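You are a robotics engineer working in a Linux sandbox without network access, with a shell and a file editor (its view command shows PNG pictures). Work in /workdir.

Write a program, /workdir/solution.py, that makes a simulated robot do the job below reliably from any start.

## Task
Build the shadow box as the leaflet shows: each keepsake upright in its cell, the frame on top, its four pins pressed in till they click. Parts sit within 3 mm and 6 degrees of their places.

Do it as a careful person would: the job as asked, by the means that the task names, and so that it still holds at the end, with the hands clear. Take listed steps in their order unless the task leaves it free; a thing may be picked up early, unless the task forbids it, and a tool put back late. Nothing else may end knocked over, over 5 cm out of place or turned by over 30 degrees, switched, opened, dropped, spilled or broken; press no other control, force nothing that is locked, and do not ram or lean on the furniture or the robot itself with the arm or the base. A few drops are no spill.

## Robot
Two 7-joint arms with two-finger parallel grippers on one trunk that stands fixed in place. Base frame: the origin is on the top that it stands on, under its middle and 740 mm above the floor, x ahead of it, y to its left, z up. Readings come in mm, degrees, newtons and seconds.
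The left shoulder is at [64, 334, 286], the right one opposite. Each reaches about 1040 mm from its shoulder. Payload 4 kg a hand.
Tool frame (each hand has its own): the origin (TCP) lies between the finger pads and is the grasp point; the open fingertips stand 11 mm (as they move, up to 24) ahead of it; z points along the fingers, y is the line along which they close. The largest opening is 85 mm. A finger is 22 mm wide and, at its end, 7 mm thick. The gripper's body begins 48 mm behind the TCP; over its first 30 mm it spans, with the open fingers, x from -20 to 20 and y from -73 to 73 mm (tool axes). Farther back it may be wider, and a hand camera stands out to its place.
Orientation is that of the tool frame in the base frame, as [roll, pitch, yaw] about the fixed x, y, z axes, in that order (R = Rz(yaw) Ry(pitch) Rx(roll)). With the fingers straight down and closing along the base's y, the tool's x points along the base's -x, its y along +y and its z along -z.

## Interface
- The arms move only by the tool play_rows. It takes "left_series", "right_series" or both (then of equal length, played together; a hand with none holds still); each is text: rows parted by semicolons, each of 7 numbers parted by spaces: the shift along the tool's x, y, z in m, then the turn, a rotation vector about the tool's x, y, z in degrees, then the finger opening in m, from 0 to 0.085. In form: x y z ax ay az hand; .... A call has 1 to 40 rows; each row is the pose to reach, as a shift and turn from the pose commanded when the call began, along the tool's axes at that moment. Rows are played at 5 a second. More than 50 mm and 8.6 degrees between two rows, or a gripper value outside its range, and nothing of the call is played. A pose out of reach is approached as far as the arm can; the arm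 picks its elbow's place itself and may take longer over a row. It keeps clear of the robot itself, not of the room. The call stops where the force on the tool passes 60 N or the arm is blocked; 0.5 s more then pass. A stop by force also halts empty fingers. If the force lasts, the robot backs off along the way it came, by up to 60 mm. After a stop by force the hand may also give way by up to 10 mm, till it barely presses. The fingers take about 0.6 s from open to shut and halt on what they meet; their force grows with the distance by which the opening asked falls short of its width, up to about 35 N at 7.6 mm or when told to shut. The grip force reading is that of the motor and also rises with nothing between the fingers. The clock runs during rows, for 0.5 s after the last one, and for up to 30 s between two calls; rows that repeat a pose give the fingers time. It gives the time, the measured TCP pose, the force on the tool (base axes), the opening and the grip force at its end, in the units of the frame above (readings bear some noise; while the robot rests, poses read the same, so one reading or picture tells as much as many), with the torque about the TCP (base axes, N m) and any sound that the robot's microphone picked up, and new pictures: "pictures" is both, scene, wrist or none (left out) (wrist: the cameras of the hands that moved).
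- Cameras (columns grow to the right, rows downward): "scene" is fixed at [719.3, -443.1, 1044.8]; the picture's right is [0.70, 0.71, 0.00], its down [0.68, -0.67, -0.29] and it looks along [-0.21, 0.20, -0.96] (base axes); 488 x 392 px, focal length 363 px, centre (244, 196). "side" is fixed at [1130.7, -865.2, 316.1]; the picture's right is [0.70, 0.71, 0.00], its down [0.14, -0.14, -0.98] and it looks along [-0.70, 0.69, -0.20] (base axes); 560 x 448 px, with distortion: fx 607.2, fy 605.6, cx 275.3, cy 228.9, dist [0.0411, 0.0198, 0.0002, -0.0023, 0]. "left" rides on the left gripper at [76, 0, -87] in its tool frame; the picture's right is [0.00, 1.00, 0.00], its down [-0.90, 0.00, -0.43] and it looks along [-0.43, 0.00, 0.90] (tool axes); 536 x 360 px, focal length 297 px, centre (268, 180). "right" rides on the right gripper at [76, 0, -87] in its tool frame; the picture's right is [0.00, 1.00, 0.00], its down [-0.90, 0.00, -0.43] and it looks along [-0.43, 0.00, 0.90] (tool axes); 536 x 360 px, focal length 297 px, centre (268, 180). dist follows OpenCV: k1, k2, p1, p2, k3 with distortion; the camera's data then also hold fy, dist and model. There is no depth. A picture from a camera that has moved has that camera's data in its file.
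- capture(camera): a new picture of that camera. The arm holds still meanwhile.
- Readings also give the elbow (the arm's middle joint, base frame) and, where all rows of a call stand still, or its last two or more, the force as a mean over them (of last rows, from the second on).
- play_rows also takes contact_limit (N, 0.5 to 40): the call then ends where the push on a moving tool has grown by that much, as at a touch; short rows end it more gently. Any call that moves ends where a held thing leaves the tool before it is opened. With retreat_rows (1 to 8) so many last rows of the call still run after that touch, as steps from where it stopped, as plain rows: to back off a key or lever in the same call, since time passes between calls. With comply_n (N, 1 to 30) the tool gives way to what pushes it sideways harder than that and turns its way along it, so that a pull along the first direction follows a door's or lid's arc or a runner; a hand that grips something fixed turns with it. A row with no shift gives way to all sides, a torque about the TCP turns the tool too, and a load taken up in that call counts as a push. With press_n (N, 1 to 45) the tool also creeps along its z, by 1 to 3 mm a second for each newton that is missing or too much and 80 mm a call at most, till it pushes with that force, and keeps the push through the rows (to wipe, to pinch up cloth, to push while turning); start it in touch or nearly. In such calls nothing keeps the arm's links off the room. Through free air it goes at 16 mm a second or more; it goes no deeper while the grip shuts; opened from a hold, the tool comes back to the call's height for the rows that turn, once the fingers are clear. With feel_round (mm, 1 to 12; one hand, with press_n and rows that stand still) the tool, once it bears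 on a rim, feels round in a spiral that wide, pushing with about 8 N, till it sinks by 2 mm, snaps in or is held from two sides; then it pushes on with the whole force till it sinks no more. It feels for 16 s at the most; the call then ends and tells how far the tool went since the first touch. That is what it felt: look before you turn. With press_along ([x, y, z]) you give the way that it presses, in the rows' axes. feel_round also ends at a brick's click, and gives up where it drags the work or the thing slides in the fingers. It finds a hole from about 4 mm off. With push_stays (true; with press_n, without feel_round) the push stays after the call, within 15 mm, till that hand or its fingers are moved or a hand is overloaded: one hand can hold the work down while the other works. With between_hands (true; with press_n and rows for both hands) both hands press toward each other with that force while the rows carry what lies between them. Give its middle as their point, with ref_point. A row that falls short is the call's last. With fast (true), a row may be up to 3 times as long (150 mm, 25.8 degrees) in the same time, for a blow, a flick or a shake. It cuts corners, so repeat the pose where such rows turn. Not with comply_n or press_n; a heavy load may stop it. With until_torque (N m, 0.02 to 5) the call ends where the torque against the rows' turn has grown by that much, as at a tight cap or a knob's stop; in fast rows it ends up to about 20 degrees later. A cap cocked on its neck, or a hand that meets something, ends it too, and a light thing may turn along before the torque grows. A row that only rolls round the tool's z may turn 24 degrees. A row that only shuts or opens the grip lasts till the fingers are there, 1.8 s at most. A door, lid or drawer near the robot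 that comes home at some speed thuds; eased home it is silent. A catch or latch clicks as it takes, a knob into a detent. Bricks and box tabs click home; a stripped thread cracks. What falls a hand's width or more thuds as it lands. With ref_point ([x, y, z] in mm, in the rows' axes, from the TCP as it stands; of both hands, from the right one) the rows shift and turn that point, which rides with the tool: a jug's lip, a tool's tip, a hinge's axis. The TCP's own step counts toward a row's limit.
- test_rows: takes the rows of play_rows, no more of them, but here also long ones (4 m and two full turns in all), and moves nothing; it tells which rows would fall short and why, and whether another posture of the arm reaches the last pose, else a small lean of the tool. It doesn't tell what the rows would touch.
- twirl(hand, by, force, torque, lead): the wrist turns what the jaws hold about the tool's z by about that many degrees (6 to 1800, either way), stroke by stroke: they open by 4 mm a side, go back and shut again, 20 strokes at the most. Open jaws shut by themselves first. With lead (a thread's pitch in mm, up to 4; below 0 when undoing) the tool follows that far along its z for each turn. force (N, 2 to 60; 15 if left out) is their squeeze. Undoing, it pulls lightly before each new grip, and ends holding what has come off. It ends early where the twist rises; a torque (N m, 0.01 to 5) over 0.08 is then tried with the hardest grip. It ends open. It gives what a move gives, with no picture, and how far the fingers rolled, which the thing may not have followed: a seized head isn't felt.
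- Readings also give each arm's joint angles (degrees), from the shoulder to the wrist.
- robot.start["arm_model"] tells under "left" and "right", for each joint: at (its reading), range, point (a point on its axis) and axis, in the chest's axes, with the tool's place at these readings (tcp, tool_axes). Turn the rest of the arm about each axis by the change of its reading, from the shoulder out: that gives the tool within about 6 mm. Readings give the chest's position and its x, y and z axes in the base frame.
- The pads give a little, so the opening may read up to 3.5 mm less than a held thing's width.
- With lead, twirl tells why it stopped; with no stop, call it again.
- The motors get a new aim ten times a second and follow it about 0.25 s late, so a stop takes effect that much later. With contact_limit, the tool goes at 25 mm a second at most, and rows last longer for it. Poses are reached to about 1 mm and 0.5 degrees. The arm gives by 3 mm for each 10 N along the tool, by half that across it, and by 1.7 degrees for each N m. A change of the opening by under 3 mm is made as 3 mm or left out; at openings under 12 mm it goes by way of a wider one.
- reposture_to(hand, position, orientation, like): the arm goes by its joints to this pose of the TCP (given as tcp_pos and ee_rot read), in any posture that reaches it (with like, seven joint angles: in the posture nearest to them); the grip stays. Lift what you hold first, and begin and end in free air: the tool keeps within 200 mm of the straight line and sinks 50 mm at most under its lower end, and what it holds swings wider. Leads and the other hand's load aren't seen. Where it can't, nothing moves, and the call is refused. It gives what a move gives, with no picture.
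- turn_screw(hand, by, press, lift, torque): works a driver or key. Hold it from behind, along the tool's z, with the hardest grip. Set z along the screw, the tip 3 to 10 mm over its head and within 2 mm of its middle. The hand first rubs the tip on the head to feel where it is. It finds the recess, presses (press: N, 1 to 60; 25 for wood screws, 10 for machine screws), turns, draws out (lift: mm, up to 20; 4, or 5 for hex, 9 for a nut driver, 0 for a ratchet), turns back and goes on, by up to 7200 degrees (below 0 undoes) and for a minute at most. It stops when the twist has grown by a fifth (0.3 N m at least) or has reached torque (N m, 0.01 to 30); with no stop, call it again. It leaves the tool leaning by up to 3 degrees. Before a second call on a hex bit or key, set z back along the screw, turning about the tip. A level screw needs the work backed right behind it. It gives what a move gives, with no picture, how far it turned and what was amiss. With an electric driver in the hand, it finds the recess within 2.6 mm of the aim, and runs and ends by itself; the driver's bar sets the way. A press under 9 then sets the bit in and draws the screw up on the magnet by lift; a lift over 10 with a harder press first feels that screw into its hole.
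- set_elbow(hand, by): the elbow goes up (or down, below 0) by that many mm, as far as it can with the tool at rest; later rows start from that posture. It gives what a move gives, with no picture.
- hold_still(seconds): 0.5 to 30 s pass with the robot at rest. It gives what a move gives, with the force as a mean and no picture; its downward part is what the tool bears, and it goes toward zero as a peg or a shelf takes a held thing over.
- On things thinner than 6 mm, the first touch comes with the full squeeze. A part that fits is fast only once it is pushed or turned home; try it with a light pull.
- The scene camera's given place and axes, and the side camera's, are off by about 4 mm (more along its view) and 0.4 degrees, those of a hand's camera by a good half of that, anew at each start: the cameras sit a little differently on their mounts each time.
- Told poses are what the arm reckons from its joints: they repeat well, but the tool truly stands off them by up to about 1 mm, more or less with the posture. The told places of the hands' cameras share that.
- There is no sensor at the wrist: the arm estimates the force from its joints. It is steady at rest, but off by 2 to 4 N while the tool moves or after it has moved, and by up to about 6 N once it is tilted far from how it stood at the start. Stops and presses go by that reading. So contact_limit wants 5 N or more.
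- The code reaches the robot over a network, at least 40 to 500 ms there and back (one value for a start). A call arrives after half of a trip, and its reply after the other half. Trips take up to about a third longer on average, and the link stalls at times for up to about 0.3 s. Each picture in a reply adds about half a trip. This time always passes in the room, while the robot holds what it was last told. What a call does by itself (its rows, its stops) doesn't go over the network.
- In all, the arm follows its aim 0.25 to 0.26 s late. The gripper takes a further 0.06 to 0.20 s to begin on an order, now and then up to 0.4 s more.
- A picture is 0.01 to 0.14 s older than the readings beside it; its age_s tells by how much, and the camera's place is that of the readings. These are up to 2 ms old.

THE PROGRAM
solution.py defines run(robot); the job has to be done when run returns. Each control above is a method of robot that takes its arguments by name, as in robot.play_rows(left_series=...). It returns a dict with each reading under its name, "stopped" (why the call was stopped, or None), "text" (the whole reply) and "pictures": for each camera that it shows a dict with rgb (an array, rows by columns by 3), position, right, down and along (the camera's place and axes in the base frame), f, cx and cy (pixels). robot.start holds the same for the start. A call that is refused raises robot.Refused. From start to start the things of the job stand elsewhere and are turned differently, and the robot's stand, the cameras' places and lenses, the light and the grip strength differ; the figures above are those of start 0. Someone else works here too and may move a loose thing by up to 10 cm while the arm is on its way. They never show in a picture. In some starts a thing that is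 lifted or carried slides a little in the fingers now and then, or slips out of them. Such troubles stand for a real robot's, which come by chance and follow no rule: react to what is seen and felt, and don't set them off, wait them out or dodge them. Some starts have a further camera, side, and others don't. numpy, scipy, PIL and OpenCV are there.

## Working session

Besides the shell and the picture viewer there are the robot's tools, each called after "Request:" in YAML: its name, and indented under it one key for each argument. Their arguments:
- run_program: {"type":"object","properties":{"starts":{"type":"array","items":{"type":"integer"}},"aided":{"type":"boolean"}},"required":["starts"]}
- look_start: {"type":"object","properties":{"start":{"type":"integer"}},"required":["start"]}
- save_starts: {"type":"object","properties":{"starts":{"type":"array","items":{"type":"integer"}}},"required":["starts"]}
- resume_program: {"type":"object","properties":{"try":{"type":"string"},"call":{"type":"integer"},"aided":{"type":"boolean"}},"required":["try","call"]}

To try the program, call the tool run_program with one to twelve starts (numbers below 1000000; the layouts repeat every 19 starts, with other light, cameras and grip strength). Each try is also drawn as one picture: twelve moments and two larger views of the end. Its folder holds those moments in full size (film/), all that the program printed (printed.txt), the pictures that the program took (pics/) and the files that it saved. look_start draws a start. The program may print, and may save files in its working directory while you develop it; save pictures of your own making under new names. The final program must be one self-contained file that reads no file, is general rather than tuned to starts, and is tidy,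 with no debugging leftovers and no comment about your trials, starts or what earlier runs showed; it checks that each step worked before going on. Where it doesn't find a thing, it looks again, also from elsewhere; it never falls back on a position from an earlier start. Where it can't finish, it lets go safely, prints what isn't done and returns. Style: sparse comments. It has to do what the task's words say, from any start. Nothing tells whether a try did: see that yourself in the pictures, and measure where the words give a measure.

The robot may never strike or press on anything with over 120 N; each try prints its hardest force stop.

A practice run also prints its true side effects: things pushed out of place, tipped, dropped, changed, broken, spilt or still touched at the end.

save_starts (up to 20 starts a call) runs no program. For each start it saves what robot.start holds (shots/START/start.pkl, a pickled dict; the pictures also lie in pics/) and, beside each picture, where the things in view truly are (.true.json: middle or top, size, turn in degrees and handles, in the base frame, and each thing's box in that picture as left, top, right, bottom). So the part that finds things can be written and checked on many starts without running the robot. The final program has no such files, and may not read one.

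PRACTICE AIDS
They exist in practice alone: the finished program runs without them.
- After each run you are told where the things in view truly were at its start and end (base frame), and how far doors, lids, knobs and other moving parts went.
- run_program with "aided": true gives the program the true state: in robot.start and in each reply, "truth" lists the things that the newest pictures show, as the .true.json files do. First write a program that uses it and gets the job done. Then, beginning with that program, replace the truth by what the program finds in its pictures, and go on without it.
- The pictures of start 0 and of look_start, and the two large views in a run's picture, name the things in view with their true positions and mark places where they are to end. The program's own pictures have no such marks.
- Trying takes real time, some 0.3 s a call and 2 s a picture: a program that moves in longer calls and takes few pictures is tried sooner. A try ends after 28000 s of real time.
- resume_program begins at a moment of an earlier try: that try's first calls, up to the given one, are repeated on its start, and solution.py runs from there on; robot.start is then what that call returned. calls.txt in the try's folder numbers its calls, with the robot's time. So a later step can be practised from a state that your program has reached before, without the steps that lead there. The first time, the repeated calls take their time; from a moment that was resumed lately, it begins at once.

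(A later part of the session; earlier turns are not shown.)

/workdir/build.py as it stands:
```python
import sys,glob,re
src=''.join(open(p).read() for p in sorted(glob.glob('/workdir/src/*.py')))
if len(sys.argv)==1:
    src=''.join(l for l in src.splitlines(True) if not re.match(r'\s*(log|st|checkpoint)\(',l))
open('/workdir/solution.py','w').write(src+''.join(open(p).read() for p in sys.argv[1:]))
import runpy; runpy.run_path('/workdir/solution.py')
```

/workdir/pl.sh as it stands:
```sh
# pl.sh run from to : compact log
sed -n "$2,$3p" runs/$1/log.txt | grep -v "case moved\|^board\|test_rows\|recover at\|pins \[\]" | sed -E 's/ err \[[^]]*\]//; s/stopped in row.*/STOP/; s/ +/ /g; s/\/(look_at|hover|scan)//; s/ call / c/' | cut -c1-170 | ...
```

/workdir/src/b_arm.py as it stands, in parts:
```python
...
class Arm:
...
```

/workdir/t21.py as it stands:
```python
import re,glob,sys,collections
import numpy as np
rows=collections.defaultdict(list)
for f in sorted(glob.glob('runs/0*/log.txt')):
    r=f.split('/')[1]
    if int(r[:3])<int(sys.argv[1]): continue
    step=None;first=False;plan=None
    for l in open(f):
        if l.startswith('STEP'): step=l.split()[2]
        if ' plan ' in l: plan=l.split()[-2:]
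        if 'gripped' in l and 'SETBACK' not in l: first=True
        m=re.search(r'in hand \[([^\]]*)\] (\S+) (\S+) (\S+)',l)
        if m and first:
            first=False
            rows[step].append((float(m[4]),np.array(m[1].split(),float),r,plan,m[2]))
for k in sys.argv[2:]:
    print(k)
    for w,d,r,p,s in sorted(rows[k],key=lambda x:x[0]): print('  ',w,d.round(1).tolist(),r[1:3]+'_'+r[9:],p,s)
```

Request:
run_program:
  starts: [4,58,59,60,62,63,64,65,66,67,68,69]

```text
start 4: the program ran to its end; ended at 1307 s after 629 calls; force stops 0; side effects: none; picture: runs/048_start4/film.png
truly, at the start (base frame, mm): keepsake case middle [494.0, -288.0, 18.0], turned 0.0 degrees; lighthouse tile middle [248.0, -205.0, 19.0], turned -3.0 degrees; star tile middle [503.0, -97.0, 9.0], turned -178.0 degrees; boat tile middle [177.0, -282.0, 18.0], turned 97.0 degrees; compass tile middle [147.0, -110.0, 17.0], turned -112.0 degrees; heart tile middle [342.0, -300.0, 18.0], turned 28.0 degrees; bottle tile middle [195.0, 38.0, 10.0], turned 129.0 degrees; house tile middle [248.0, -282.0, 18.0], turned 1.0 degrees; photo tile middle [333.0, -205.0, 17.0], turned -3.0 degrees; spool tile middle [163.0, -205.0, 20.0], turned 0.0 degrees; long divider middle [736.0, -318.0, 17.0], turned -1.0 degrees; short divider middle [737.0, -252.0, 17.0], turned -1.0 degrees; long divider middle [736.0, -285.0, 17.0], turned -1.0 degrees; short divider middle [737.0, -219.0, 17.0], turned -1.0 degrees; glazed frame middle [740.0, -108.0, 20.0], turned -1.0 degrees; corner pin middle [217.0, -76.0, 15.0], turned 33.0 degrees
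truly, at the end (base frame, mm): keepsake case middle [500.0, -271.0, 18.0], turned 2.0 degrees; lighthouse tile middle [441.0, -223.0, 17.0], turned 2.0 degrees; star tile middle [499.0, -221.0, 15.0], turned 3.0 degrees; boat tile middle [557.0, -219.0, 16.0], turned 2.0 degrees; compass tile middle [442.0, -273.0, 15.0], turned 3.0 degrees; heart tile middle [500.0, -270.0, 16.0], turned 2.0 degrees; bottle tile middle [558.0, -270.0, 16.0], turned 2.0 degrees; house tile middle [444.0, -323.0, 16.0], turned 2.0 degrees; photo tile middle [502.0, -322.0, 15.0], turned 2.0 degrees; spool tile middle [560.0, -320.0, 18.0], turned 2.0 degrees; long divider middle [501.0, -297.0, 19.0], turned 2.0 degrees; short divider middle [530.0, -270.0, 19.0], turned -88.0 degrees; long divider middle [500.0, -246.0, 19.0], turned 2.0 degrees; short divider middle [471.0, -272.0, 19.0], turned -88.0 degrees; glazed frame middle [500.0, -272.0, 41.0], turned 2.0 degrees; corner pin middle [596.0, -350.0, 44.0], turned -155.0 degrees
The shadow box is built.

start 58: the program ran to its end; ended at 1765 s after 1011 calls; force stops 0; side effects: none; picture: runs/048_start58/film.png
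truly, at the start (base frame, mm): keepsake case middle [560.0, -181.0, 18.0], turned 91.0 degrees; lighthouse tile middle [298.0, -205.0, 19.0], turned -3.0 degrees; star tile middle [399.0, -105.0, 17.0], turned -150.0 degrees; boat tile middle [161.0, -321.0, 15.0], turned -164.0 degrees; compass tile middle [231.0, -104.0, 17.0], turned -93.0 degrees; heart tile middle [383.0, -282.0, 18.0], turned 2.0 degrees; bottle tile middle [298.0, -128.0, 18.0], turned -2.0 degrees; house tile middle [298.0, -282.0, 18.0], turned 1.0 degrees; photo tile middle [409.0, -200.0, 17.0], turned 167.0 degrees; spool tile middle [153.0, -220.0, 16.0], turned -91.0 degrees; long divider middle [778.0, -347.0, 17.0], turned -3.0 degrees; short divider middle [781.0, -281.0, 17.0], turned -3.0 degrees; long divider middle [779.0, -314.0, 17.0], turned -3.0 degrees; short divider middle [782.0, -248.0, 17.0], turned -3.0 degrees; glazed frame middle [782.0, -101.0, 20.0], turned -100.0 degrees; corner pin middle [172.0, -79.0, 15.0], turned -133.0 degrees
truly, at the end (base frame, mm): keepsake case middle [577.0, -189.0, 18.0], turned 91.0 degrees; lighthouse tile middle [527.0, -248.0, 17.0], turned 91.0 degrees; star tile middle [526.0, -191.0, 15.0], turned 92.0 degrees; boat tile middle [525.0, -132.0, 16.0], turned 91.0 degrees; compass tile middle [578.0, -248.0, 15.0], turned 91.0 degrees; heart tile middle [579.0, -188.0, 16.0], turned 91.0 degrees; bottle tile middle [576.0, -131.0, 16.0], turned 91.0 degrees; house tile middle [629.0, -247.0, 16.0], turned 92.0 degrees; photo tile middle [628.0, -188.0, 15.0], turned 91.0 degrees; spool tile middle [627.0, -129.0, 18.0], turned -89.0 degrees; long divider middle [603.0, -188.0, 19.0], turned -89.0 degrees; short divider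 middle [578.0, -218.0, 19.0], turned 1.0 degrees; long divider middle [552.0, -190.0, 19.0], turned -89.0 degrees; short divider middle [577.0, -159.0, 19.0], turned 1.0 degrees; glazed frame middle [577.0, -189.0, 41.0], turned -89.0 degrees; corner pin middle [661.0, -280.0, 44.0], turned -55.0 degrees
a short divider: it does not go into its grooves
a short divider: it does not go into its grooves
a short divider: it does not go into its grooves
a short divider: it does not go into its grooves
the boat: it is out of reach
the boat: it is no longer where it was
The shadow box is built.

start 59: the program ran to its end; ended at 1541 s after 692 calls; force stops 0; side effects: none; picture: runs/048_start59/film.png
truly, at the start (base frame, mm): keepsake case middle [515.0, -172.0, 18.0], turned -82.0 degrees; lighthouse tile middle [248.0, -205.0, 19.0], turned -3.0 degrees; star tile middle [333.0, -128.0, 17.0], turned 0.0 degrees; boat tile middle [163.0, -282.0, 18.0], turned 3.0 degrees; compass tile middle [116.0, -83.0, 15.0], turned 39.0 degrees; heart tile middle [329.0, -305.0, 18.0], turned -169.0 degrees; bottle tile middle [181.0, 17.0, 10.0], turned -6.0 degrees; house tile middle [247.0, -320.0, 18.0], turned 38.0 degrees; photo tile middle [333.0, -205.0, 17.0], turned -3.0 degrees; spool tile middle [163.0, -205.0, 20.0], turned 0.0 degrees; long divider middle [758.0, -328.0, 17.0], turned 2.0 degrees; short divider middle [755.0, -262.0, 17.0], turned 2.0 degrees; long divider middle [756.0, -295.0, 17.0], turned 2.0 degrees; short divider middle [754.0, -229.0, 17.0], turned 2.0 degrees; glazed frame middle [749.0, -118.0, 20.0], turned 2.0 degrees; corner pin middle [112.0, -220.0, 6.0], turned -160.0 degrees
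truly, at the end (base frame, mm): keepsake case middle [511.0, -178.0, 18.0], turned -81.0 degrees; lighthouse tile middle [470.0, -243.0, 17.0], turned 99.0 degrees; star tile middle [461.0, -186.0, 15.0], turned 99.0 degrees; boat tile middle [453.0, -128.0, 16.0], turned 99.0 degrees; compass tile middle [521.0, -236.0, 15.0], turned 99.0 degrees; heart tile middle [510.0, -179.0, 16.0], turned 99.0 degrees; bottle tile middle [502.0, -120.0, 16.0], turned 98.0 degrees; house tile middle [570.0, -228.0, 16.0], turned 99.0 degrees; photo tile middle [561.0, -170.0, 15.0], turned 98.0 degrees; spool tile middle [552.0, -112.0, 18.0], turned 99.0 degrees; long divider middle [536.0, -174.0, 19.0], turned -81.0 degrees; short divider middle [507.0, -149.0, 19.0], turned 9.0 degrees; long divider middle [486.0, -182.0, 19.0], turned -81.0 degrees; short divider middle [516.0, -207.0, 19.0], turned 9.0 degrees; glazed frame middle [511.0, -178.0, 41.0], turned -81.0 degrees; corner pin middle [577.0, -74.0, 44.0], turned -68.0 degrees
the boat: it slipped out of the fingers
The shadow box is built.

start 60: the program ran to its end; ended at 963 s after 477 calls; force stops 0; side effects: sb spool broken; picture: runs/048_start60/film.png
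truly, at the start (base frame, mm): keepsake case middle [497.0, -237.0, 18.0], turned -7.0 degrees; lighthouse tile middle [248.0, -205.0, 19.0], turned -3.0 degrees; star tile middle [333.0, -128.0, 17.0], turned 0.0 degrees; boat tile middle [163.0, -282.0, 18.0], turned 3.0 degrees; compass tile middle [113.0, -130.0, 15.0], turned 41.0 degrees; heart tile middle [335.0, -316.0, 18.0], turned 1.0 degrees; bottle tile middle [152.0, 10.0, 10.0], turned 28.0 degrees; house tile middle [248.0, -282.0, 18.0], turned 1.0 degrees; photo tile middle [333.0, -205.0, 17.0], turned -3.0 degrees; spool tile middle [163.0, -205.0, 20.0], turned 0.0 degrees; long divider middle [747.0, -343.0, 17.0], turned 0.0 degrees; short divider middle [747.0, -277.0, 17.0], turned 0.0 degrees; long divider middle [747.0, -310.0, 17.0], turned 0.0 degrees; short divider middle [747.0, -244.0, 17.0], turned 0.0 degrees; glazed frame middle [749.0, -95.0, 20.0], turned -1.0 degrees; corner pin middle [193.0, -129.0, 14.0], turned -35.0 degrees
truly, at the end (base frame, mm): keepsake case middle [495.0, -240.0, 18.0], turned -7.0 degrees; lighthouse tile middle [443.0, -183.0, 17.0], turned -7.0 degrees; star tile middle [501.0, -190.0, 15.0], turned -6.0 degrees; boat tile middle [559.0, -197.0, 16.0], turned -7.0 degrees; compass tile middle [438.0, -232.0, 15.0], turned -6.0 degrees; heart tile middle [495.0, -239.0, 16.0], turned -7.0 degrees; bottle tile middle [553.0, -247.0, 16.0], turned -7.0 degrees; house tile middle [432.0, -282.0, 16.0], turned -7.0 degrees; photo tile middle [489.0, -291.0, 15.0], turned -7.0 degrees; spool tile middle [329.0, -107.0, 20.0], turned 180.0 degrees; long divider middle [498.0, -215.0, 19.0], turned -7.0 degrees; short divider middle [524.0, -243.0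, 19.0], turned 83.0 degrees; long divider middle [492.0, -265.0, 19.0], turned -7.0 degrees; short divider middle [466.0, -236.0, 19.0], turned 83.0 degrees; glazed frame middle [749.0, -98.0, 20.0], turned -1.0 degrees; corner pin middle [193.0, -129.0, 15.0], turned -35.0 degrees
the spool: it slipped out of the fingers
the spool: it was not gripped
the spool: it was not gripped
the spool: it was not gripped
the spool: it was not gripped
the spool: it is no longer where it was
Not done: the spool, the frame, a pin, a pin, a pin, a pin

start 62: the program ran to its end; ended at 1367 s after 727 calls; force stops 0; side effects: none; picture: runs/048_start62/film.png
truly, at the start (base frame, mm): keepsake case middle [496.0, -219.0, 18.0], turned -1.0 degrees; lighthouse tile middle [248.0, -205.0, 19.0], turned -3.0 degrees; star tile middle [333.0, -128.0, 17.0], turned 0.0 degrees; boat tile middle [165.0, -299.0, 18.0], turned 103.0 degrees; compass tile middle [138.0, -103.0, 17.0], turned -22.0 degrees; heart tile middle [333.0, -282.0, 18.0], turned 2.0 degrees; bottle tile middle [248.0, -128.0, 18.0], turned -2.0 degrees; house tile middle [248.0, -282.0, 18.0], turned 1.0 degrees; photo tile middle [333.0, -205.0, 17.0], turned -3.0 degrees; spool tile middle [117.0, -198.0, 19.0], turned 38.0 degrees; long divider middle [751.0, -328.0, 17.0], turned 1.0 degrees; short divider middle [750.0, -262.0, 17.0], turned 1.0 degrees; long divider middle [750.0, -295.0, 17.0], turned 1.0 degrees; short divider middle [749.0, -229.0, 17.0], turned 1.0 degrees; glazed frame middle [747.0, -118.0, 20.0], turned 1.0 degrees; corner pin middle [182.0, -238.0, 15.0], turned -174.0 degrees
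truly, at the end (base frame, mm): keepsake case middle [495.0, -219.0, 18.0], turned 0.0 degrees; lighthouse tile middle [437.0, -168.0, 17.0], turned 0.0 degrees; star tile middle [496.0, -168.0, 15.0], turned 0.0 degrees; boat tile middle [554.0, -168.0, 16.0], turned 0.0 degrees; compass tile middle [437.0, -218.0, 15.0], turned 0.0 degrees; heart tile middle [495.0, -218.0, 16.0], turned 0.0 degrees; bottle tile middle [554.0, -219.0, 16.0], turned 0.0 degrees; house tile middle [437.0, -270.0, 16.0], turned 0.0 degrees; photo tile middle [496.0, -269.0, 15.0], turned 0.0 degrees; spool tile middle [554.0, -269.0, 18.0], turned 0.0 degrees; long divider middle [495.0, -244.0, 19.0], turned 0.0 degrees; short divider middle [525.0, -219.0, 19.0], turned 90.0 degrees; long divider middle [495.0, -193.0, 19.0], turned 0.0 degrees; short divider middle [466.0, -219.0, 19.0], turned 90.0 degrees; glazed frame middle [495.0, -219.0, 41.0], turned 0.0 degrees; corner pin middle [588.0, -138.0, 44.0], turned -26.0 degrees
a pin: it does not click
a pin: it does not click
a pin: it slipped out of the fingers
The shadow box is built.

start 63: the program ran to its end; ended at 1101 s after 585 calls; force stops 0; side effects: none; picture: runs/048_start63/film.png
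truly, at the start (base frame, mm): keepsake case middle [555.0, -192.0, 18.0], turned 0.0 degrees; lighthouse tile middle [298.0, -205.0, 19.0], turned -3.0 degrees; star tile middle [414.0, -114.0, 17.0], turned 106.0 degrees; boat tile middle [191.0, -311.0, 18.0], turned -146.0 degrees; compass tile middle [274.0, -107.0, 17.0], turned 112.0 degrees; heart tile middle [383.0, -282.0, 18.0], turned 2.0 degrees; bottle tile middle [297.0, 30.0, 10.0], turned 70.0 degrees; house tile middle [298.0, -282.0, 18.0], turned 1.0 degrees; photo tile middle [409.0, -203.0, 17.0], turned -97.0 degrees; spool tile middle [193.0, -168.0, 20.0], turned 180.0 degrees; long divider middle [785.0, -331.0, 17.0], turned 0.0 degrees; short divider middle [785.0, -265.0, 17.0], turned 0.0 degrees; long divider middle [785.0, -298.0, 17.0], turned 0.0 degrees; short divider middle [785.0, -232.0, 17.0], turned 0.0 degrees; glazed frame middle [785.0, -121.0, 20.0], turned 0.0 degrees; corner pin middle [223.0, -52.0, 27.0], turned -90.0 degrees
truly, at the end (base frame, mm): keepsake case middle [568.0, -185.0, 18.0], turned -1.0 degrees; lighthouse tile middle [509.0, -133.0, 17.0], turned -1.0 degrees; star tile middle [567.0, -135.0, 15.0], turned -1.0 degrees; boat tile middle [626.0, -136.0, 16.0], turned -1.0 degrees; compass tile middle [509.0, -184.0, 15.0], turned -3.0 degrees; heart tile middle [566.0, -184.0, 16.0], turned -1.0 degrees; bottle tile middle [625.0, -186.0, 16.0], turned -1.0 degrees; house tile middle [508.0, -234.0, 16.0], turned 0.0 degrees; photo tile middle [566.0, -236.0, 15.0], turned -2.0 degrees; spool tile middle [624.0, -236.0, 18.0], turned 179.0 degrees; long divider middle [567.0, -210.0, 19.0], turned -1.0 degrees; short divider middle [597.0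, -186.0, 19.0], turned 89.0 degrees; long divider middle [568.0, -159.0, 19.0], turned -1.0 degrees; short divider middle [538.0, -184.0, 19.0], turned 89.0 degrees; glazed frame middle [568.0, -186.0, 41.0], turned -1.0 degrees; corner pin middle [662.0, -106.0, 44.0], turned -51.0 degrees
the lighthouse: it does not sit in the fingers as it should
The shadow box is built.

start 64: the program ran to its end; ended at 1470 s after 746 calls; force stops 0; side effects: none; picture: runs/048_start64/film.png
truly, at the start (base frame, mm): keepsake case middle [548.0, -195.0, 18.0], turned -1.0 degrees; lighthouse tile middle [298.0, -205.0, 19.0], turned -3.0 degrees; star tile middle [383.0, -128.0, 17.0], turned 0.0 degrees; boat tile middle [165.0, -293.0, 16.0], turned 51.0 degrees; compass tile middle [286.0, -117.0, 17.0], turned -38.0 degrees; heart tile middle [376.0, -319.0, 17.0], turned -148.0 degrees; bottle tile middle [190.0, 20.0, 10.0], turned -96.0 degrees; house tile middle [298.0, -282.0, 18.0], turned 1.0 degrees; photo tile middle [383.0, -205.0, 17.0], turned -3.0 degrees; spool tile middle [213.0, -205.0, 20.0], turned 0.0 degrees; long divider middle [792.0, -317.0, 17.0], turned -1.0 degrees; short divider middle [793.0, -251.0, 17.0], turned -1.0 degrees; long divider middle [793.0, -284.0, 17.0], turned -1.0 degrees; short divider middle [794.0, -218.0, 17.0], turned -1.0 degrees; glazed frame middle [795.0, -107.0, 20.0], turned -1.0 degrees; corner pin middle [157.0, -179.0, 7.0], turned 142.0 degrees
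truly, at the end (base frame, mm): keepsake case middle [548.0, -187.0, 18.0], turned 1.0 degrees; lighthouse tile middle [489.0, -137.0, 17.0], turned 1.0 degrees; star tile middle [548.0, -136.0, 15.0], turned 2.0 degrees; boat tile middle [606.0, -135.0, 16.0], turned 1.0 degrees; compass tile middle [490.0, -187.0, 15.0], turned 1.0 degrees; heart tile middle [548.0, -186.0, 16.0], turned 0.0 degrees; bottle tile middle [607.0, -186.0, 16.0], turned 0.0 degrees; house tile middle [491.0, -237.0, 16.0], turned 1.0 degrees; photo tile middle [549.0, -237.0, 15.0], turned 0.0 degrees; spool tile middle [607.0, -235.0, 18.0], turned -179.0 degrees; long divider middle [548.0, -212.0, 19.0], turned 1.0 degrees; short divider middle [519.0, -187.0, 19.0], turned -89.0 degrees; long divider middle [548.0, -161.0, 19.0], turned 1.0 degrees; short divider middle [578.0, -186.0, 19.0], turned -89.0 degrees; glazed frame middle [548.0, -186.0, 41.0], turned 1.0 degrees; corner pin middle [454.0, -107.0, 44.0], turned -69.0 degrees
a pin: it is not in its hole
The shadow box is built.

start 65: the program ran to its end; ended at 1222 s after 650 calls; force stops 0; side effects: none; picture: runs/048_start65/film.png
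truly, at the start (base frame, mm): keepsake case middle [502.0, -207.0, 18.0], turned 0.0 degrees; lighthouse tile middle [248.0, -205.0, 19.0], turned -3.0 degrees; star tile middle [333.0, -128.0, 17.0], turned 0.0 degrees; boat tile middle [156.0, -320.0, 17.0], turned -69.0 degrees; compass tile middle [127.0, -122.0, 17.0], turned -111.0 degrees; heart tile middle [340.0, -316.0, 18.0], turned -57.0 degrees; bottle tile middle [248.0, -128.0, 18.0], turned -2.0 degrees; house tile middle [248.0, -282.0, 18.0], turned 1.0 degrees; photo tile middle [333.0, -205.0, 17.0], turned -3.0 degrees; spool tile middle [137.0, -237.0, 20.0], turned 154.0 degrees; long divider middle [737.0, -330.0, 17.0], turned 1.0 degrees; short divider middle [736.0, -264.0, 17.0], turned 1.0 degrees; long divider middle [737.0, -297.0, 17.0], turned 1.0 degrees; short divider middle [735.0, -231.0, 17.0], turned 1.0 degrees; glazed frame middle [733.0, -121.0, 20.0], turned 1.0 degrees; corner pin middle [195.0, -157.0, 15.0], turned -56.0 degrees
truly, at the end (base frame, mm): keepsake case middle [509.0, -194.0, 18.0], turned 0.0 degrees; lighthouse tile middle [449.0, -144.0, 17.0], turned 1.0 degrees; star tile middle [508.0, -144.0, 15.0], turned 0.0 degrees; boat tile middle [567.0, -143.0, 16.0], turned -2.0 degrees; compass tile middle [451.0, -195.0, 15.0], turned 0.0 degrees; heart tile middle [509.0, -195.0, 16.0], turned 1.0 degrees; bottle tile middle [567.0, -194.0, 16.0], turned 0.0 degrees; house tile middle [451.0, -245.0, 16.0], turned 0.0 degrees; photo tile middle [509.0, -245.0, 15.0], turned 0.0 degrees; spool tile middle [567.0, -244.0, 18.0], turned 0.0 degrees; long divider middle [509.0, -220.0, 19.0], turned 1.0 degrees; short divider middle [538.0, -194.0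, 19.0], turned 91.0 degrees; long divider middle [509.0, -169.0, 19.0], turned 0.0 degrees; short divider middle [479.0, -195.0, 19.0], turned 90.0 degrees; glazed frame middle [509.0, -195.0, 41.0], turned 0.0 degrees; corner pin middle [603.0, -275.0, 44.0], turned -121.0 degrees
a pin: stopped in row 2 (right hand): the arm was blocked; the commanded pose is now the measured one
The shadow box is built.

start 66: the program ran to its end; ended at 2208 s after 1206 calls; force stops 0; side effects: none; picture: runs/048_start66/film.png
truly, at the start (base frame, mm): keepsake case middle [495.0, -182.0, 18.0], turned 0.0 degrees; lighthouse tile middle [248.0, -205.0, 19.0], turned -3.0 degrees; star tile middle [333.0, -128.0, 17.0], turned 0.0 degrees; boat tile middle [163.0, -282.0, 18.0], turned 3.0 degrees; compass tile middle [109.0, -102.0, 14.0], turned 163.0 degrees; heart tile middle [333.0, -282.0, 18.0], turned 2.0 degrees; bottle tile middle [248.0, -128.0, 18.0], turned -2.0 degrees; house tile middle [238.0, -310.0, 18.0], turned -111.0 degrees; photo tile middle [333.0, -205.0, 17.0], turned -3.0 degrees; spool tile middle [137.0, -215.0, 20.0], turned 173.0 degrees; long divider middle [755.0, -319.0, 17.0], turned 2.0 degrees; short divider middle [753.0, -253.0, 17.0], turned 2.0 degrees; long divider middle [754.0, -286.0, 17.0], turned 2.0 degrees; short divider middle [752.0, -220.0, 17.0], turned 2.0 degrees; glazed frame middle [748.0, -109.0, 20.0], turned 2.0 degrees; corner pin middle [186.0, -108.0, 15.0], turned 176.0 degrees
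truly, at the end (base frame, mm): keepsake case middle [505.0, -168.0, 18.0], turned 2.0 degrees; lighthouse tile middle [444.0, -120.0, 17.0], turned 2.0 degrees; star tile middle [503.0, -117.0, 15.0], turned 3.0 degrees; boat tile middle [561.0, -116.0, 16.0], turned 2.0 degrees; compass tile middle [447.0, -170.0, 15.0], turned 3.0 degrees; heart tile middle [504.0, -167.0, 16.0], turned 2.0 degrees; bottle tile middle [563.0, -166.0, 16.0], turned 2.0 degrees; house tile middle [449.0, -221.0, 16.0], turned 1.0 degrees; photo tile middle [507.0, -218.0, 15.0], turned 1.0 degrees; spool tile middle [565.0, -216.0, 18.0], turned 2.0 degrees; long divider middle [506.0, -193.0, 19.0], turned 2.0 degrees; short divider middle [534.0, -167.0, 19.0], turned 92.0 degrees; long divider middle [504.0, -143.0, 19.0], turned 2.0 degrees; short divider middle [476.0, -169.0, 19.0], turned 92.0 degrees; glazed frame middle [505.0, -169.0, 41.0], turned 2.0 degrees; corner pin middle [601.0, -245.0, 44.0], turned -45.0 degrees
a pin: it does not go into its hole
a pin: it does not go into its hole
a pin: it does not go into its hole
a pin: it does not go into its hole
a pin: it does not go into its hole
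a pin: it does not go into its hole
Not done: a pin

start 67: the program ran to its end; ended at 1162 s after 601 calls; force stops 0; side effects: none; picture: runs/048_start67/film.png
truly, at the start (base frame, mm): keepsake case middle [558.0, -199.0, 18.0], turned 2.0 degrees; lighthouse tile middle [298.0, -205.0, 19.0], turned -3.0 degrees; star tile middle [408.0, -109.0, 17.0], turned 2.0 degrees; boat tile middle [170.0, -310.0, 17.0], turned -41.0 degrees; compass tile middle [177.0, -126.0, 17.0], turned 118.0 degrees; heart tile middle [383.0, -258.0, 18.0], turned 116.0 degrees; bottle tile middle [166.0, -25.0, 16.0], turned -22.0 degrees; house tile middle [292.0, -307.0, 18.0], turned 106.0 degrees; photo tile middle [405.0, -173.0, 17.0], turned 176.0 degrees; spool tile middle [283.0, -128.0, 20.0], turned -137.0 degrees; long divider middle [796.0, -339.0, 17.0], turned 0.0 degrees; short divider middle [796.0, -273.0, 17.0], turned 0.0 degrees; long divider middle [796.0, -306.0, 17.0], turned 0.0 degrees; short divider middle [796.0, -240.0, 17.0], turned 0.0 degrees; glazed frame middle [796.0, -129.0, 20.0], turned 0.0 degrees; corner pin middle [225.0, -191.0, 15.0], turned 56.0 degrees
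truly, at the end (base frame, mm): keepsake case middle [577.0, -185.0, 18.0], turned 3.0 degrees; lighthouse tile middle [516.0, -138.0, 17.0], turned 3.0 degrees; star tile middle [574.0, -135.0, 15.0], turned 3.0 degrees; boat tile middle [632.0, -132.0, 16.0], turned 3.0 degrees; compass tile middle [518.0, -189.0, 15.0], turned 4.0 degrees; heart tile middle [577.0, -185.0, 16.0], turned 3.0 degrees; bottle tile middle [635.0, -182.0, 16.0], turned 3.0 degrees; house tile middle [522.0, -239.0, 16.0], turned 3.0 degrees; photo tile middle [580.0, -235.0, 15.0], turned 3.0 degrees; spool tile middle [638.0, -231.0, 18.0], turned -177.0 degrees; long divider middle [576.0, -160.0, 19.0], turned 3.0 degrees; short divider middle [606.0, -183.0, 19.0], turned -87.0 degrees; long divider middle [579.0, -210.0, 19.0], turned 3.0 degrees; short divider middle [548.0, -187.0, 19.0], turned -87.0 degrees; glazed frame middle [577.0, -185.0, 41.0], turned 3.0 degrees; corner pin middle [665.0, -99.0, 44.0], turned -151.0 degrees
The shadow box is built.

start 68: the program ran to its end; ended at 1537 s after 813 calls; force stops 0; side effects: none; picture: runs/048_start68/film.png
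truly, at the start (base frame, mm): keepsake case middle [505.0, -208.0, 18.0], turned 100.0 degrees; lighthouse tile middle [248.0, -205.0, 19.0], turned -3.0 degrees; star tile middle [333.0, -128.0, 17.0], turned 0.0 degrees; boat tile middle [163.0, -282.0, 18.0], turned 3.0 degrees; compass tile middle [112.0, -105.0, 15.0], turned 57.0 degrees; heart tile middle [333.0, -282.0, 18.0], turned 2.0 degrees; bottle tile middle [248.0, -128.0, 18.0], turned -2.0 degrees; house tile middle [248.0, -282.0, 18.0], turned 1.0 degrees; photo tile middle [333.0, -205.0, 17.0], turned -3.0 degrees; spool tile middle [163.0, -205.0, 20.0], turned 0.0 degrees; long divider middle [739.0, -339.0, 17.0], turned -2.0 degrees; short divider middle [742.0, -273.0, 17.0], turned -2.0 degrees; long divider middle [741.0, -306.0, 17.0], turned -2.0 degrees; short divider middle [744.0, -240.0, 17.0], turned -2.0 degrees; glazed frame middle [748.0, -129.0, 20.0], turned -2.0 degrees; corner pin middle [119.0, -52.0, 9.0], turned 153.0 degrees
truly, at the end (base frame, mm): keepsake case middle [519.0, -207.0, 18.0], turned 100.0 degrees; lighthouse tile middle [478.0, -273.0, 17.0], turned 100.0 degrees; star tile middle [468.0, -216.0, 15.0], turned 100.0 degrees; boat tile middle [458.0, -159.0, 16.0], turned 100.0 degrees; compass tile middle [528.0, -265.0, 15.0], turned 100.0 degrees; heart tile middle [518.0, -208.0, 16.0], turned 100.0 degrees; bottle tile middle [508.0, -150.0, 16.0], turned 100.0 degrees; house tile middle [579.0, -257.0, 16.0], turned 99.0 degrees; photo tile middle [569.0, -198.0, 15.0], turned 99.0 degrees; spool tile middle [558.0, -141.0, 18.0], turned 101.0 degrees; long divider middle [544.0, -203.0, 19.0], turned -80.0 degrees; short divider middle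 [513.0, -178.0, 19.0], turned 10.0 degrees; long divider middle [493.0, -212.0, 19.0], turned -80.0 degrees; short divider middle [524.0, -236.0, 19.0], turned -170.0 degrees; glazed frame middle [519.0, -207.0, 41.0], turned -80.0 degrees; corner pin middle [583.0, -101.0, 44.0], turned -86.0 degrees
the compass: it is no longer where it was
a pin: it is out of reach
The shadow box is built.

start 69: the program ran to its end; ended at 1210 s after 598 calls; force stops 0; side effects: none; picture: runs/048_start69/film.png
truly, at the start (base frame, mm): keepsake case middle [505.0, -192.0, 18.0], turned 0.0 degrees; lighthouse tile middle [248.0, -205.0, 19.0], turned -3.0 degrees; star tile middle [439.0, -56.0, 9.0], turned -87.0 degrees; boat tile middle [163.0, -282.0, 18.0], turned 3.0 degrees; compass tile middle [163.0, -128.0, 17.0], turned -1.0 degrees; heart tile middle [345.0, -307.0, 18.0], turned 80.0 degrees; bottle tile middle [236.0, 45.0, 10.0], turned 83.0 degrees; house tile middle [248.0, -282.0, 18.0], turned 1.0 degrees; photo tile middle [351.0, -174.0, 17.0], turned 128.0 degrees; spool tile middle [163.0, -205.0, 20.0], turned 0.0 degrees; long divider middle [746.0, -339.0, 17.0], turned 0.0 degrees; short divider middle [746.0, -273.0, 17.0], turned 0.0 degrees; long divider middle [746.0, -306.0, 17.0], turned 0.0 degrees; short divider middle [746.0, -240.0, 17.0], turned 0.0 degrees; glazed frame middle [752.0, -101.0, 20.0], turned -14.0 degrees; corner pin middle [123.0, -63.0, 10.0], turned -178.0 degrees
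truly, at the end (base frame, mm): keepsake case middle [505.0, -178.0, 18.0], turned 1.0 degrees; lighthouse tile middle [446.0, -129.0, 17.0], turned 1.0 degrees; star tile middle [505.0, -127.0, 15.0], turned 2.0 degrees; boat tile middle [563.0, -127.0, 16.0], turned 1.0 degrees; compass tile middle [447.0, -179.0, 15.0], turned 1.0 degrees; heart tile middle [505.0, -178.0, 16.0], turned 0.0 degrees; bottle tile middle [563.0, -178.0, 16.0], turned 0.0 degrees; house tile middle [447.0, -230.0, 16.0], turned 0.0 degrees; photo tile middle [506.0, -228.0, 15.0], turned 0.0 degrees; spool tile middle [564.0, -228.0, 18.0], turned 1.0 degrees; long divider middle [505.0, -203.0, 19.0], turned 1.0 degrees; short divider middle [534.0, -178.0, 19.0], turned 91.0 degrees; long divider middle [505.0, -153.0, 19.0], turned 1.0 degrees; short divider middle [476.0, -178.0, 19.0], turned -89.0 degrees; glazed frame middle [505.0, -178.0, 41.0], turned 1.0 degrees; corner pin middle [599.0, -258.0, 44.0], turned -109.0 degrees
a pin: it slipped out of the fingers
The shadow box is built.
```

```bash
cd /workdir; n=$(grep -n "STEP the spool" runs/048_start60/log.txt | head -1 | cut -d: -f1); ./pl.sh 048_start60 $n 400 | head -50; grep -B6 -A3 crack runs/048_start60/trace.txt | cut -c1-250; python3 t21.py 48 lighthouse star spool
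```

```text
STEP the spool 711.90
 located [ 161.5 -204.8 8.8 0.3 1.2] 0.96
 plan right 2.70 2.25 24
 elbow right [ 42.5 39.6 -39.8 132.6 36.7 54.3 -23.8]
 #66 see_tile r c361 seen [ 162.9 -207.1 10.1 0.4 2.8] 0.89
SETBACK the spool it slipped out of the fingers 
STEP the spool 735.10
 located None 0
 #67 look_at_case r c368 located [ 533.2 -372. 8.1 83.2 1.6] 0.06
 #68 locate r c372 located [ 159.3 -205.5 8. 179.7 1.1] 0.71
 plan right 5.70 2.25 24
 elbow right [ 36.5 44.3 -49.2 132.6 41.6 58.6 -31.7]
 #69 see_tile r c377 seen [ 162.7 -217.1 1.2 -0.1 1.8] 0.88
 gripped at [ 162.8 -200.4 37. ] F [-1.5 -0.3 4.7] w 22.10 
SETBACK the spool it was not gripped 
STEP the spool 764.00
 located None 0
 #70 look_at_case r c384 located [ 538.8 -373. 8.1 82.4 2.3] 0.07
 #71 locate r c388 located [ 158.8 -206.1 8.1 179.6 1.8] 0.67
 #72 bring_near r c391 relay 4.75 0.80 [[331.0, -107.0, 8.0], [331.0, -149.0, 8.0], [331.0, -191.0, 8.0], [331.0, -233.0, 8.0]]
 plan left 0.80 0.00 24
 #73 see_tile l c397 seen [ 163.3 -199.5 -1.8 179.6 8.4] 0.60
 gripped at [ 163.1 -206.2 35.4] F [-0.4 -1.2 -1.7] w 22.40 
SETBACK the spool it was not gripped 
STEP the spool 803.80
 located None 0
 #74 look_at_case r c407 located [ 549.1 -372.9 8.1 82.9 1.9] 0.05
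 #75 locate r c410 located [ 159.1 -205.7 8.1 179.8 1.4] 0.67
 #76 bring_near r c413 relay 5.74 0.80 [[331.0, -106.0, 8.0], [331.0, -148.0, 8.0], [331.0, -190.0, 8.0], [331.0, -230.0, 8.0]]
 plan left 1.80 1.00 24
 #77 see_tile l c420 seen [ 161.4 -205.8 9.6 -0.3 1.7] 0.50
 gripped at [ 161.7 -206.1 35.2] F [0.9 0.2 0.6] w 23.50 
 laid at [ 330.7 -105.5 35.5] F [ 1.2 -0.3 -0.2] w 23.50 
 plan right 0.30 0.00 24
 #78 see_tile r c437 seen [ 329.5 -100.9 -2. 1.2 10.5] 0.49
 gripped at [ 329.8 -107.1 35.7] F [-2. -1.3 2.1] w 22.40 
SETBACK the spool it was not gripped 
STEP the spool 892.20
 located None 0
 #79 look_at_case r c444 located [ 660.9 -231.4 8.5 89.5 1.2] 0.14
 #80 locate r c448 located [ 326.9 -105.2 7.2 -0.4 0.8] 0.48
 #81 bring_near r c451 relay 4.00 0.50 [[331.0, -170.0, 8.0], [331.0, -212.0, 8.0], [331.0, -254.0, 8.0], [291.0, -168.0, 8.0]]
 plan right 0.50 0.25 24
 #82 see_tile r c455 seen [ 329.7 -115.1 -1.4 179.1 5.4] 0.74
 gripped at [ 329.7 -108.6 36.9] F [-0.9 0.6 4.7] w 22.80 
SETBACK the spool it was not gripped 
STEP the spool 926.10
 located None 0
 #83 look_at_case r c462 located [ 664.8 -213. 9.1 0.1 0.3] 0.12
 #84 locate r c466 located [ 327. -106.3 8.2 -179.5 0.3] 0.54
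355 711.9 right at [ 461.5 -244.6   71.4] rot [-180.0, -19.9, -60.1] q [  31.5   33.9    6.6  116.4   31.3   32.5 -113. ] F [-2.5 -0.3  1.5] w 85.3 []
358 720.8 right at [ 304.2 -221.    92.1] rot [155.5, 2.6, 18.1] q [ 33.8  28.5 -17.5 128.4  38.6  47.6 -64.1] F [-1.2 -1.3  2.5] w 70.0 []
359 723.7 right at [ 160.5 -199.4   69.9] rot [178.9, 30.0, 89.7] q [ 42.5  39.6 -39.8 132.6  36.7  54.3 -23.8] F [-2.4 -1.6  1.4] w 70.0 []
360 725.4 right at [ 160.8 -199.1   70. ] rot [178.8, 29.8, 89.6] q [ 57.9  33.6 -17.7 133.2  24.9  46.9  -7.7] F [-2.7 -1.7  0.4] w 70.0 ['right hand out of reach, approached as far as the arm can: row 1']
362 726.9 right at [ 163.  -203.2   58.8] rot [179.8, 27.4, 90.1] q [ 56.3  33.9 -17.1 135.6  26.8  41.9  -7.4] F [-1.7 -0.4  3.4] w 36.0 []
363 728.7 right at [ 163.1 -202.9   36.7] rot [179.8, 27.4, 90.2] q [ 58.1  37.9 -14.8 136.2  29.7  37.4 -10.2] F [-1.4 -1.2  2.1] w 36.0 []
364 731.4 right at [ 162.8 -202.5   37.5] rot [179.8, 27.4, 90.2] q [ 58.   37.8 -15.  136.1  29.5  37.6 -10.1] F [-1.  -0.1  0.2] w 21.8 ['heard: crack', 'stopped in row 3 (right hand): the held thing left the tool; the commanded pose is now the mea
365 732.9 right at [ 162.7 -202.5   37.5] rot [179.8, 27.4, 90.2] q [ 58.   37.8 -14.9 136.1  29.5  37.6 -10.1] F [-0.7  0.2 -1.1] w 26.9 []
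366 735.1 right at [ 162.6 -202.2   80.1] rot [179.8, 27.3, 90.2] q [ 54.6  30.  -19.1 134.8  24.2  46.1  -4.7] F [ 1.2 -0.7  0.3] w 26.9 []
367 738.1 right at [ 497.4 -280.   162.5] rot [-179.9, -15.1, 90.1] q [-22.1  30.4 -26.3 100.7  -2.8  51.5  90.9] F [-2.2  3.2  2.1] w 85.3 []
lighthouse
   17.2 [-0.0, 0.0, -0.0, 0.0, 0.0, 0.0] 48_63 ['0.25', '19'] 0.00
   18.2 [-0.0, 0.0, 0.5, -0.3, 1.4, 0.6] 48_62 ['0.00', '19'] 1.00
   18.2 [0.3, 0.2, -1.2, -1.8, 1.2, 0.9] 48_66 ['0.00', '19'] 0.97
   18.4 [0.0, 1.3, 0.2, 2.0, -0.5, 0.1] 48_58 ['0.00', '19'] 1.00
   18.4 [-0.4, -0.7, 0.2, 1.9, 1.7, 2.9] 48_60 ['0.00', '19'] 1.00
   18.4 [-0.3, 0.6, -0.6, 2.0, 1.1, 1.2] 48_63 ['0.25', '19'] 1.00
   18.4 [0.9, 0.2, 0.1, 1.0, 3.1, -0.8] 48_65 ['0.00', '19'] 0.95
   18.4 [-1.0, -1.2, -0.4, -0.2, 1.4, 1.2] 48_67 ['0.25', '19'] 0.95
   18.5 [-0.2, -0.3, -0.8, -1.6, 0.1, 0.8] 48_4 ['0.00', '19'] 1.00
   18.5 [0.0, 0.5, -0.4, 1.1, 1.0, 0.3] 48_59 ['0.25', '19'] 1.00
   18.5 [0.8, -1.1, -1.0, -0.3, 2.7, -2.5] 48_64 ['0.25', '19'] 0.93
   18.7 [-0.5, 0.7, -0.9, 2.3, 2.9, 1.6] 48_69 ['0.00', '19'] 1.00
   18.8 [0.5, 0.9, 0.2, 2.1, -0.2, -1.4] 48_68 ['0.25', '19'] 1.00
star
   28.4 [0.5, 1.1, -0.1, -0.4, 0.5, -0.4] 48_4 ['0.00', '28.50'] 0.94
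   28.4 [0.3, 0.6, -0.7, 1.5, -0.2, 0.1] 48_58 ['0.00', '28.50'] 1.00
   28.4 [0.0, 1.3, -1.3, 3.0, -0.2, -0.2] 48_63 ['0.00', '28.50'] 0.95
   28.4 [-0.1, -0.3, 0.2, 1.6, -0.4, 0.3] 48_64 ['0.00', '28.50'] 1.00
   28.4 [-0.6, -0.3, -0.0, -1.3, -1.3, 0.8] 48_65 ['0.00', '28.50'] 0.93
   28.4 [-0.6, -1.1, 1.0, 1.0, 0.2, 0.2] 48_67 ['0.00', '28.50'] 0.90
   28.4 [0.0, 0.7, -0.2, 0.6, -0.6, 0.0] 48_68 ['0.00', '28.50'] 1.00
   28.4 [-0.6, -0.8, -0.9, 0.3, -0.4, 0.3] 48_69 ['0.00', '28.50'] 0.93
   28.5 [0.8, 1.0, -0.7, 1.4, 0.2, -0.4] 48_59 ['0.00', '28.50'] 1.00
   28.5 [-0.1, -0.3, 1.3, 0.4, 0.8, 0.5] 48_62 ['0.00', '28.50'] 1.00
   28.5 [-0.7, -1.6, 1.1, 1.6, -1.1, -0.4] 48_66 ['0.00', '28.50'] 0.90
   28.6 [1.2, 1.7, -1.2, 4.0, 0.5, 0.5] 48_60 ['0.00', '28.50'] 1.00
spool
   23.5 [0.4, 0.0, -1.1, -2.6, -0.6, 0.6] 48_4 ['2.25', '24'] 1.00
   23.5 [0.0, -1.1, -0.6, 1.6, -2.1, -0.9] 48_59 ['0.00', '24'] 0.84
   23.5 [-0.6, 0.6, -2.7, 1.1, 0.5, -0.2] 48_65 ['2.25', '24'] 1.00
   23.5 [0.6, 1.1, -1.9, -2.4, -0.4, 0.1] 48_69 ['2.25', '24'] 0.89
   23.6 [0.2, 0.7, -0.7, 3.5, -0.5, -0.0] 48_58 ['0.00', '24'] 0.98
   23.6 [-0.0, 1.0, -1.1, -2.9, -0.2, -0.0] 48_63 ['1.00', '24'] 1.00
   23.6 [-0.7, -0.6, -1.3, 2.8, 0.4, 0.7] 48_66 ['2.25', '24'] 0.98
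   23.9 [-0.1, -1.5, -0.2, 3.5, 0.1, 0.1] 48_62 ['0.00', '24'] 0.96
   24.0 [-0.8, -1.7, 0.5, 3.7, 0.1, 0.0] 48_67 ['0.25', '24'] 0.98
   24.1 [-0.1, -1.4, -1.1, 3.2, 0.0, -0.6] 48_64 ['1.00', '24'] 0.98
   24.1 [0.2, -0.0, -0.2, 4.2, 0.4, 1.1] 48_68 ['0.00', '24'] 0.98
```

```bash
cd /workdir; for f in runs/04[3678]*/log.txt; do awk -v f=${f:5:11} '/^STEP/{s=($3=="spool")} s&&/ plan /{p=$2" "$4} s&&/seen/{z=$0; sub(/.*seen/,"",z)} s&&/gripped at/{sub(/err \[[^]]*\]/,""); print f, p, z, $0}' $f; done | sed -E 's/ +/ /g'; grep -h -A12 "^36[1-4]" runs/048_start60/calls.txt | head -8 | cut -c1-200
```

```text
043_start12 right 2.25 [ 162.8 -206.1 10.3 -179.8 2.6] 0.97 0.97 1.00 gripped at [ 163.1 -201.4 37.2] F [-0.2 2.5 3.2] w 23.50 
043_start12 right 0.25 [ 573.8 -217.8 21.6 2.1 39.6] 0.71 0.98 0.72 gripped at [ 574.3 -233. 43.7] F [ 0.9 -2.3 -1. ] w 24.00 
043_start15 right 2.25 [ 162.5 -206.9 10.4 0.2 2.6] 0.98 0.98 1.00 gripped at [ 162.4 -202.2 37.7] F [-0.6 0.5 4.3] w 23.70 
043_start18 left 0.00 [ 171.7 -214.9 10. -67.7 1.9] 0.97 0.99 0.97 gripped at [ 171.1 -215.3 35.3] F [-2.3 -0.1 -2. ] w 23.40 
043_start19 right 4.00 [ 128.1 -227.6 9.9 81.6 0.3] 0.96 0.96 1.00 gripped at [ 136.4 -229. 36.3] F [0. 0.3 6.1] w 23.60 
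043_start3/ right 2.25 [ 162.4 -206.8 10.4 -179.7 2.5] 0.98 0.98 1.00 gripped at [ 163. -202.8 37.3] F [-0.4 -0.4 2.8] w 23.70 
043_start4/ right 2.25 [ 162.1 -206.7 10.4 179.9 2.7] 0.98 0.98 1.00 gripped at [ 162.4 -202.6 37.4] F [0.6 2.7 0.7] w 23.50 
043_start6/ right 1.00 [ 194.1 -168.1 9.9 0.2 2.5] 0.98 0.98 1.00 gripped at [ 193.7 -167.7 37. ] F [-0.8 -1.5 1.4] w 23.50 
043_start9/ right 2.25 [ 137.9 -216.8 10.5 173.4 2.4] 0.96 0.96 1.00 gripped at [ 138.8 -212.3 37.1] F [ 0.1 -2.3 4.4] w 24.00 
046_start32 right 2.25 [ 163.2 -206.3 10.5 0.1 2.5] 0.97 gripped at [ 163. -201.7 37.4] F [-0.5 2.5 4.9] w 23.60 
047_start57 left 1.00 [ 129.3 -227.9 9.9 81.3 0.1] 0.82 gripped at [ 131.9 -228.4 37.3] F [-0.8 1.8 2.3] w 23.50 
047_start57 right 0.00 [ 332.4 -104.3 10.4 -0.9 2.3] 0.90 gripped at [ 332.6 -103.4 35.5] F [-0.1 0.7 1.2] w 24.00 
048_start4/ right 2.25 [ 162.5 -206.5 10.6 -179.6 2.7] 0.96 gripped at [ 162.5 -202.1 37.3] F [-1.3 2.5 5.1] w 23.50 
048_start58 left 0.25 [ 154.2 -219.5 6.2 89.8 11.5] 0.92 gripped at [ 146.7 -219.5 31.8] F [ 0. -2.3 0.5] w 24.00 
048_start58 right 0.00 [ 383.2 -108.7 10.4 0.2 2.7] 0.92 gripped at [ 383.2 -107.4 35.4] F [-1. 0.7 1.5] w 23.60 
048_start59 left 0.00 [ 162.3 -203.9 10.5 -0.6 2.5] 0.89 gripped at [ 162.3 -202.8 36. ] F [-0.7 1.1 1.8] w 23.50 
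048_start60 right 2.25 [ 162.7 -217.1 1.2 -0.1 1.8] 0.88 gripped at [ 162.8 -200.4 37. ] F [-1.5 -0.3 4.7] w 22.10 
048_start60 left 0.00 [ 163.3 -199.5 -1.8 179.6 8.4] 0.60 gripped at [ 163.1 -206.2 35.4] F [-0.4 -1.2 -1.7] w 22.40 
048_start60 left 1.00 [ 161.4 -205.8 9.6 -0.3 1.7] 0.50 gripped at [ 161.7 -206.1 35.2] F [0.9 0.2 0.6] w 23.50 
048_start60 right 0.00 [ 329.5 -100.9 -2. 1.2 10.5] 0.49 gripped at [ 329.8 -107.1 35.7] F [-2. -1.3 2.1] w 22.40 
048_start60 right 0.25 [ 329.7 -115.1 -1.4 179.1 5.4] 0.74 gripped at [ 329.7 -108.6 36.9] F [-0.9 0.6 4.7] w 22.80 
048_start62 left 0.25 [ 119.4 -196.8 9.7 37.3 12. ] 0.99 gripped at [ 115.7 -198.4 35.6] F [ 0.3 0.5 -0.3] w 23.60 
048_start62 right 0.00 [ 330.2 -105.1 10.3 0. 2.9] 0.92 gripped at [ 330.2 -104. 35.8] F [-0.3 0.7 1. ] w 23.90 
048_start63 right 1.00 [ 193.6 -169.3 10.6 179.9 2.5] 0.94 gripped at [ 193.4 -169.6 37.2] F [-1.1 2.2 3.7] w 23.60 
048_start64 right 1.00 [ 212.2 -206.2 10.3 0.3 2.5] 0.96 gripped at [ 212.3 -205.2 37.1] F [ 1.2 -1.1 1.2] w 24.10 
048_start65 right 2.25 [ 136.3 -237.4 10.1 155.3 2.6] 0.67 gripped at [ 138.4 -233.5 37.5] F [ 0. -2.6 7.4] w 23.50 
048_start66 right 2.25 [ 137.1 -216.5 10.7 -6.6 2.6] 0.94 gripped at [ 138. -212.3 37.4] F [-1.1 1.3 3.3] w 23.60 
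048_start67 right 0.25 [ 282.5 -126.7 10. 42.9 2.4] 0.86 gripped at [ 280.5 -124.1 36.3] F [ 0.3 1.2 -0.4] w 24.00 
048_start68 left 0.00 [ 163.3 -205.4 10.1 -0.1 2.6] 0.92 gripped at [ 163.2 -205. 35.7] F [0. 1.9 3.2] w 24.10 
048_start69 right 2.25 [ 162.3 -206.4 10.4 0.1 2.5] 0.92 gripped at [ 162.6 -201.7 37.4] F [1.3 0.9 3. ] w 23.50 
361 725.5 s capture
362 726.9 s play_rows
363 728.7 s play_rows
364 731.4 s play_rows
365 732.9 s play_rows
366 735.1 s play_rows
367 738.1 s play_rows
368 738.2 s capture
```

```bash
cd /workdir; cat > exp.py <<'E'

def run(robot):
    a = Arm(robot, 'right')
    def g(w, n=3):
        r = robot.play_rows(right_series='; '.join(['0 0 0 0 0 0 %.5f' % (w / 1e3)] * n))
        return r['right_grip_width'], r['right_grip_force'], [l[:60] for l in r['text'].split('\n') if 'heard' in l or 'stopped' in l]
    for ask in (24.2, 23.9, 23.6, 23.4, 23.2, 23.0, 22.8, 22.6, 22.4, 22.2, 22.0):
        print('%.1f' % ask, g(ask + 3.4), g(ask))
    g(36)
    robot.play_rows(right_series='0 0 -0.04 0 0 0 0.036; 0 0 -0.06 0 0 0 0.036')
    for k in range(5):
        print('fast', g(36)[0], g(22.6), 'slow', g(36)[0], g(26)[0], g(22.6))
E
python3 build.py dev.py exp.py
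```

```text
(no output)
```

Request:
resume_program:
  try: "048_start60"
  call: 363

```text
start 60: the program crashed; ended at 729 s after 0 calls; force stops 0; side effects: none; picture: runs/049_start60/film.png
truly, at the start (base frame, mm): keepsake case middle [497.0, -237.0, 18.0], turned -7.0 degrees; lighthouse tile middle [248.0, -205.0, 19.0], turned -3.0 degrees; star tile middle [333.0, -128.0, 17.0], turned 0.0 degrees; boat tile middle [163.0, -282.0, 18.0], turned 3.0 degrees; compass tile middle [113.0, -130.0, 15.0], turned 41.0 degrees; heart tile middle [335.0, -316.0, 18.0], turned 1.0 degrees; bottle tile middle [152.0, 10.0, 10.0], turned 28.0 degrees; house tile middle [248.0, -282.0, 18.0], turned 1.0 degrees; photo tile middle [333.0, -205.0, 17.0], turned -3.0 degrees; spool tile middle [163.0, -205.0, 20.0], turned 0.0 degrees; long divider middle [747.0, -343.0, 17.0], turned 0.0 degrees; short divider middle [747.0, -277.0, 17.0], turned 0.0 degrees; long divider middle [747.0, -310.0, 17.0], turned 0.0 degrees; short divider middle [747.0, -244.0, 17.0], turned 0.0 degrees; glazed frame middle [749.0, -95.0, 20.0], turned -1.0 degrees; corner pin middle [193.0, -129.0, 14.0], turned -35.0 degrees
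truly, at the end (base frame, mm): keepsake case middle [495.0, -240.0, 18.0], turned -7.0 degrees; lighthouse tile middle [443.0, -183.0, 17.0], turned -7.0 degrees; star tile middle [501.0, -190.0, 15.0], turned -6.0 degrees; boat tile middle [559.0, -197.0, 16.0], turned -7.0 degrees; compass tile middle [438.0, -232.0, 15.0], turned -6.0 degrees; heart tile middle [495.0, -239.0, 16.0], turned -7.0 degrees; bottle tile middle [553.0, -247.0, 16.0], turned -7.0 degrees; house tile middle [432.0, -282.0, 16.0], turned -7.0 degrees; photo tile middle [489.0, -291.0, 15.0], turned -7.0 degrees; spool tile middle [163.0, -205.0, 20.0], turned 0.0 degrees; long divider middle [498.0, -215.0, 19.0], turned -7.0 degrees; short divider middle [524.0, -243.0, 19.0], turned 83.0 degrees; long divider middle [492.0, -265.0, 19.0], turned -7.0 degrees; short divider middle [466.0, -236.0, 19.0], turned 83.0 degrees; glazed frame middle [749.0, -98.0, 20.0], turned -1.0 degrees; corner pin middle [193.0, -129.0, 15.0], turned -35.0 degrees
Traceback (most recent call last):
  File "solution.py", line 1924, in run
    a = Arm(robot, 'right')
  File "solution.py", line 193, in __init__
    self.mount = inv(self.at) @ camera_pose(robot.start["pictures"][side])
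                                            ~~~~~~~~~~~~~~~~~~~~~~~^^^^^^
KeyError: 'right'
```

```bash
cd /workdir; sed -i "/a = Arm(robot, 'right')/d" exp.py; python3 build.py dev.py exp.py
```

```text
(no output)
```

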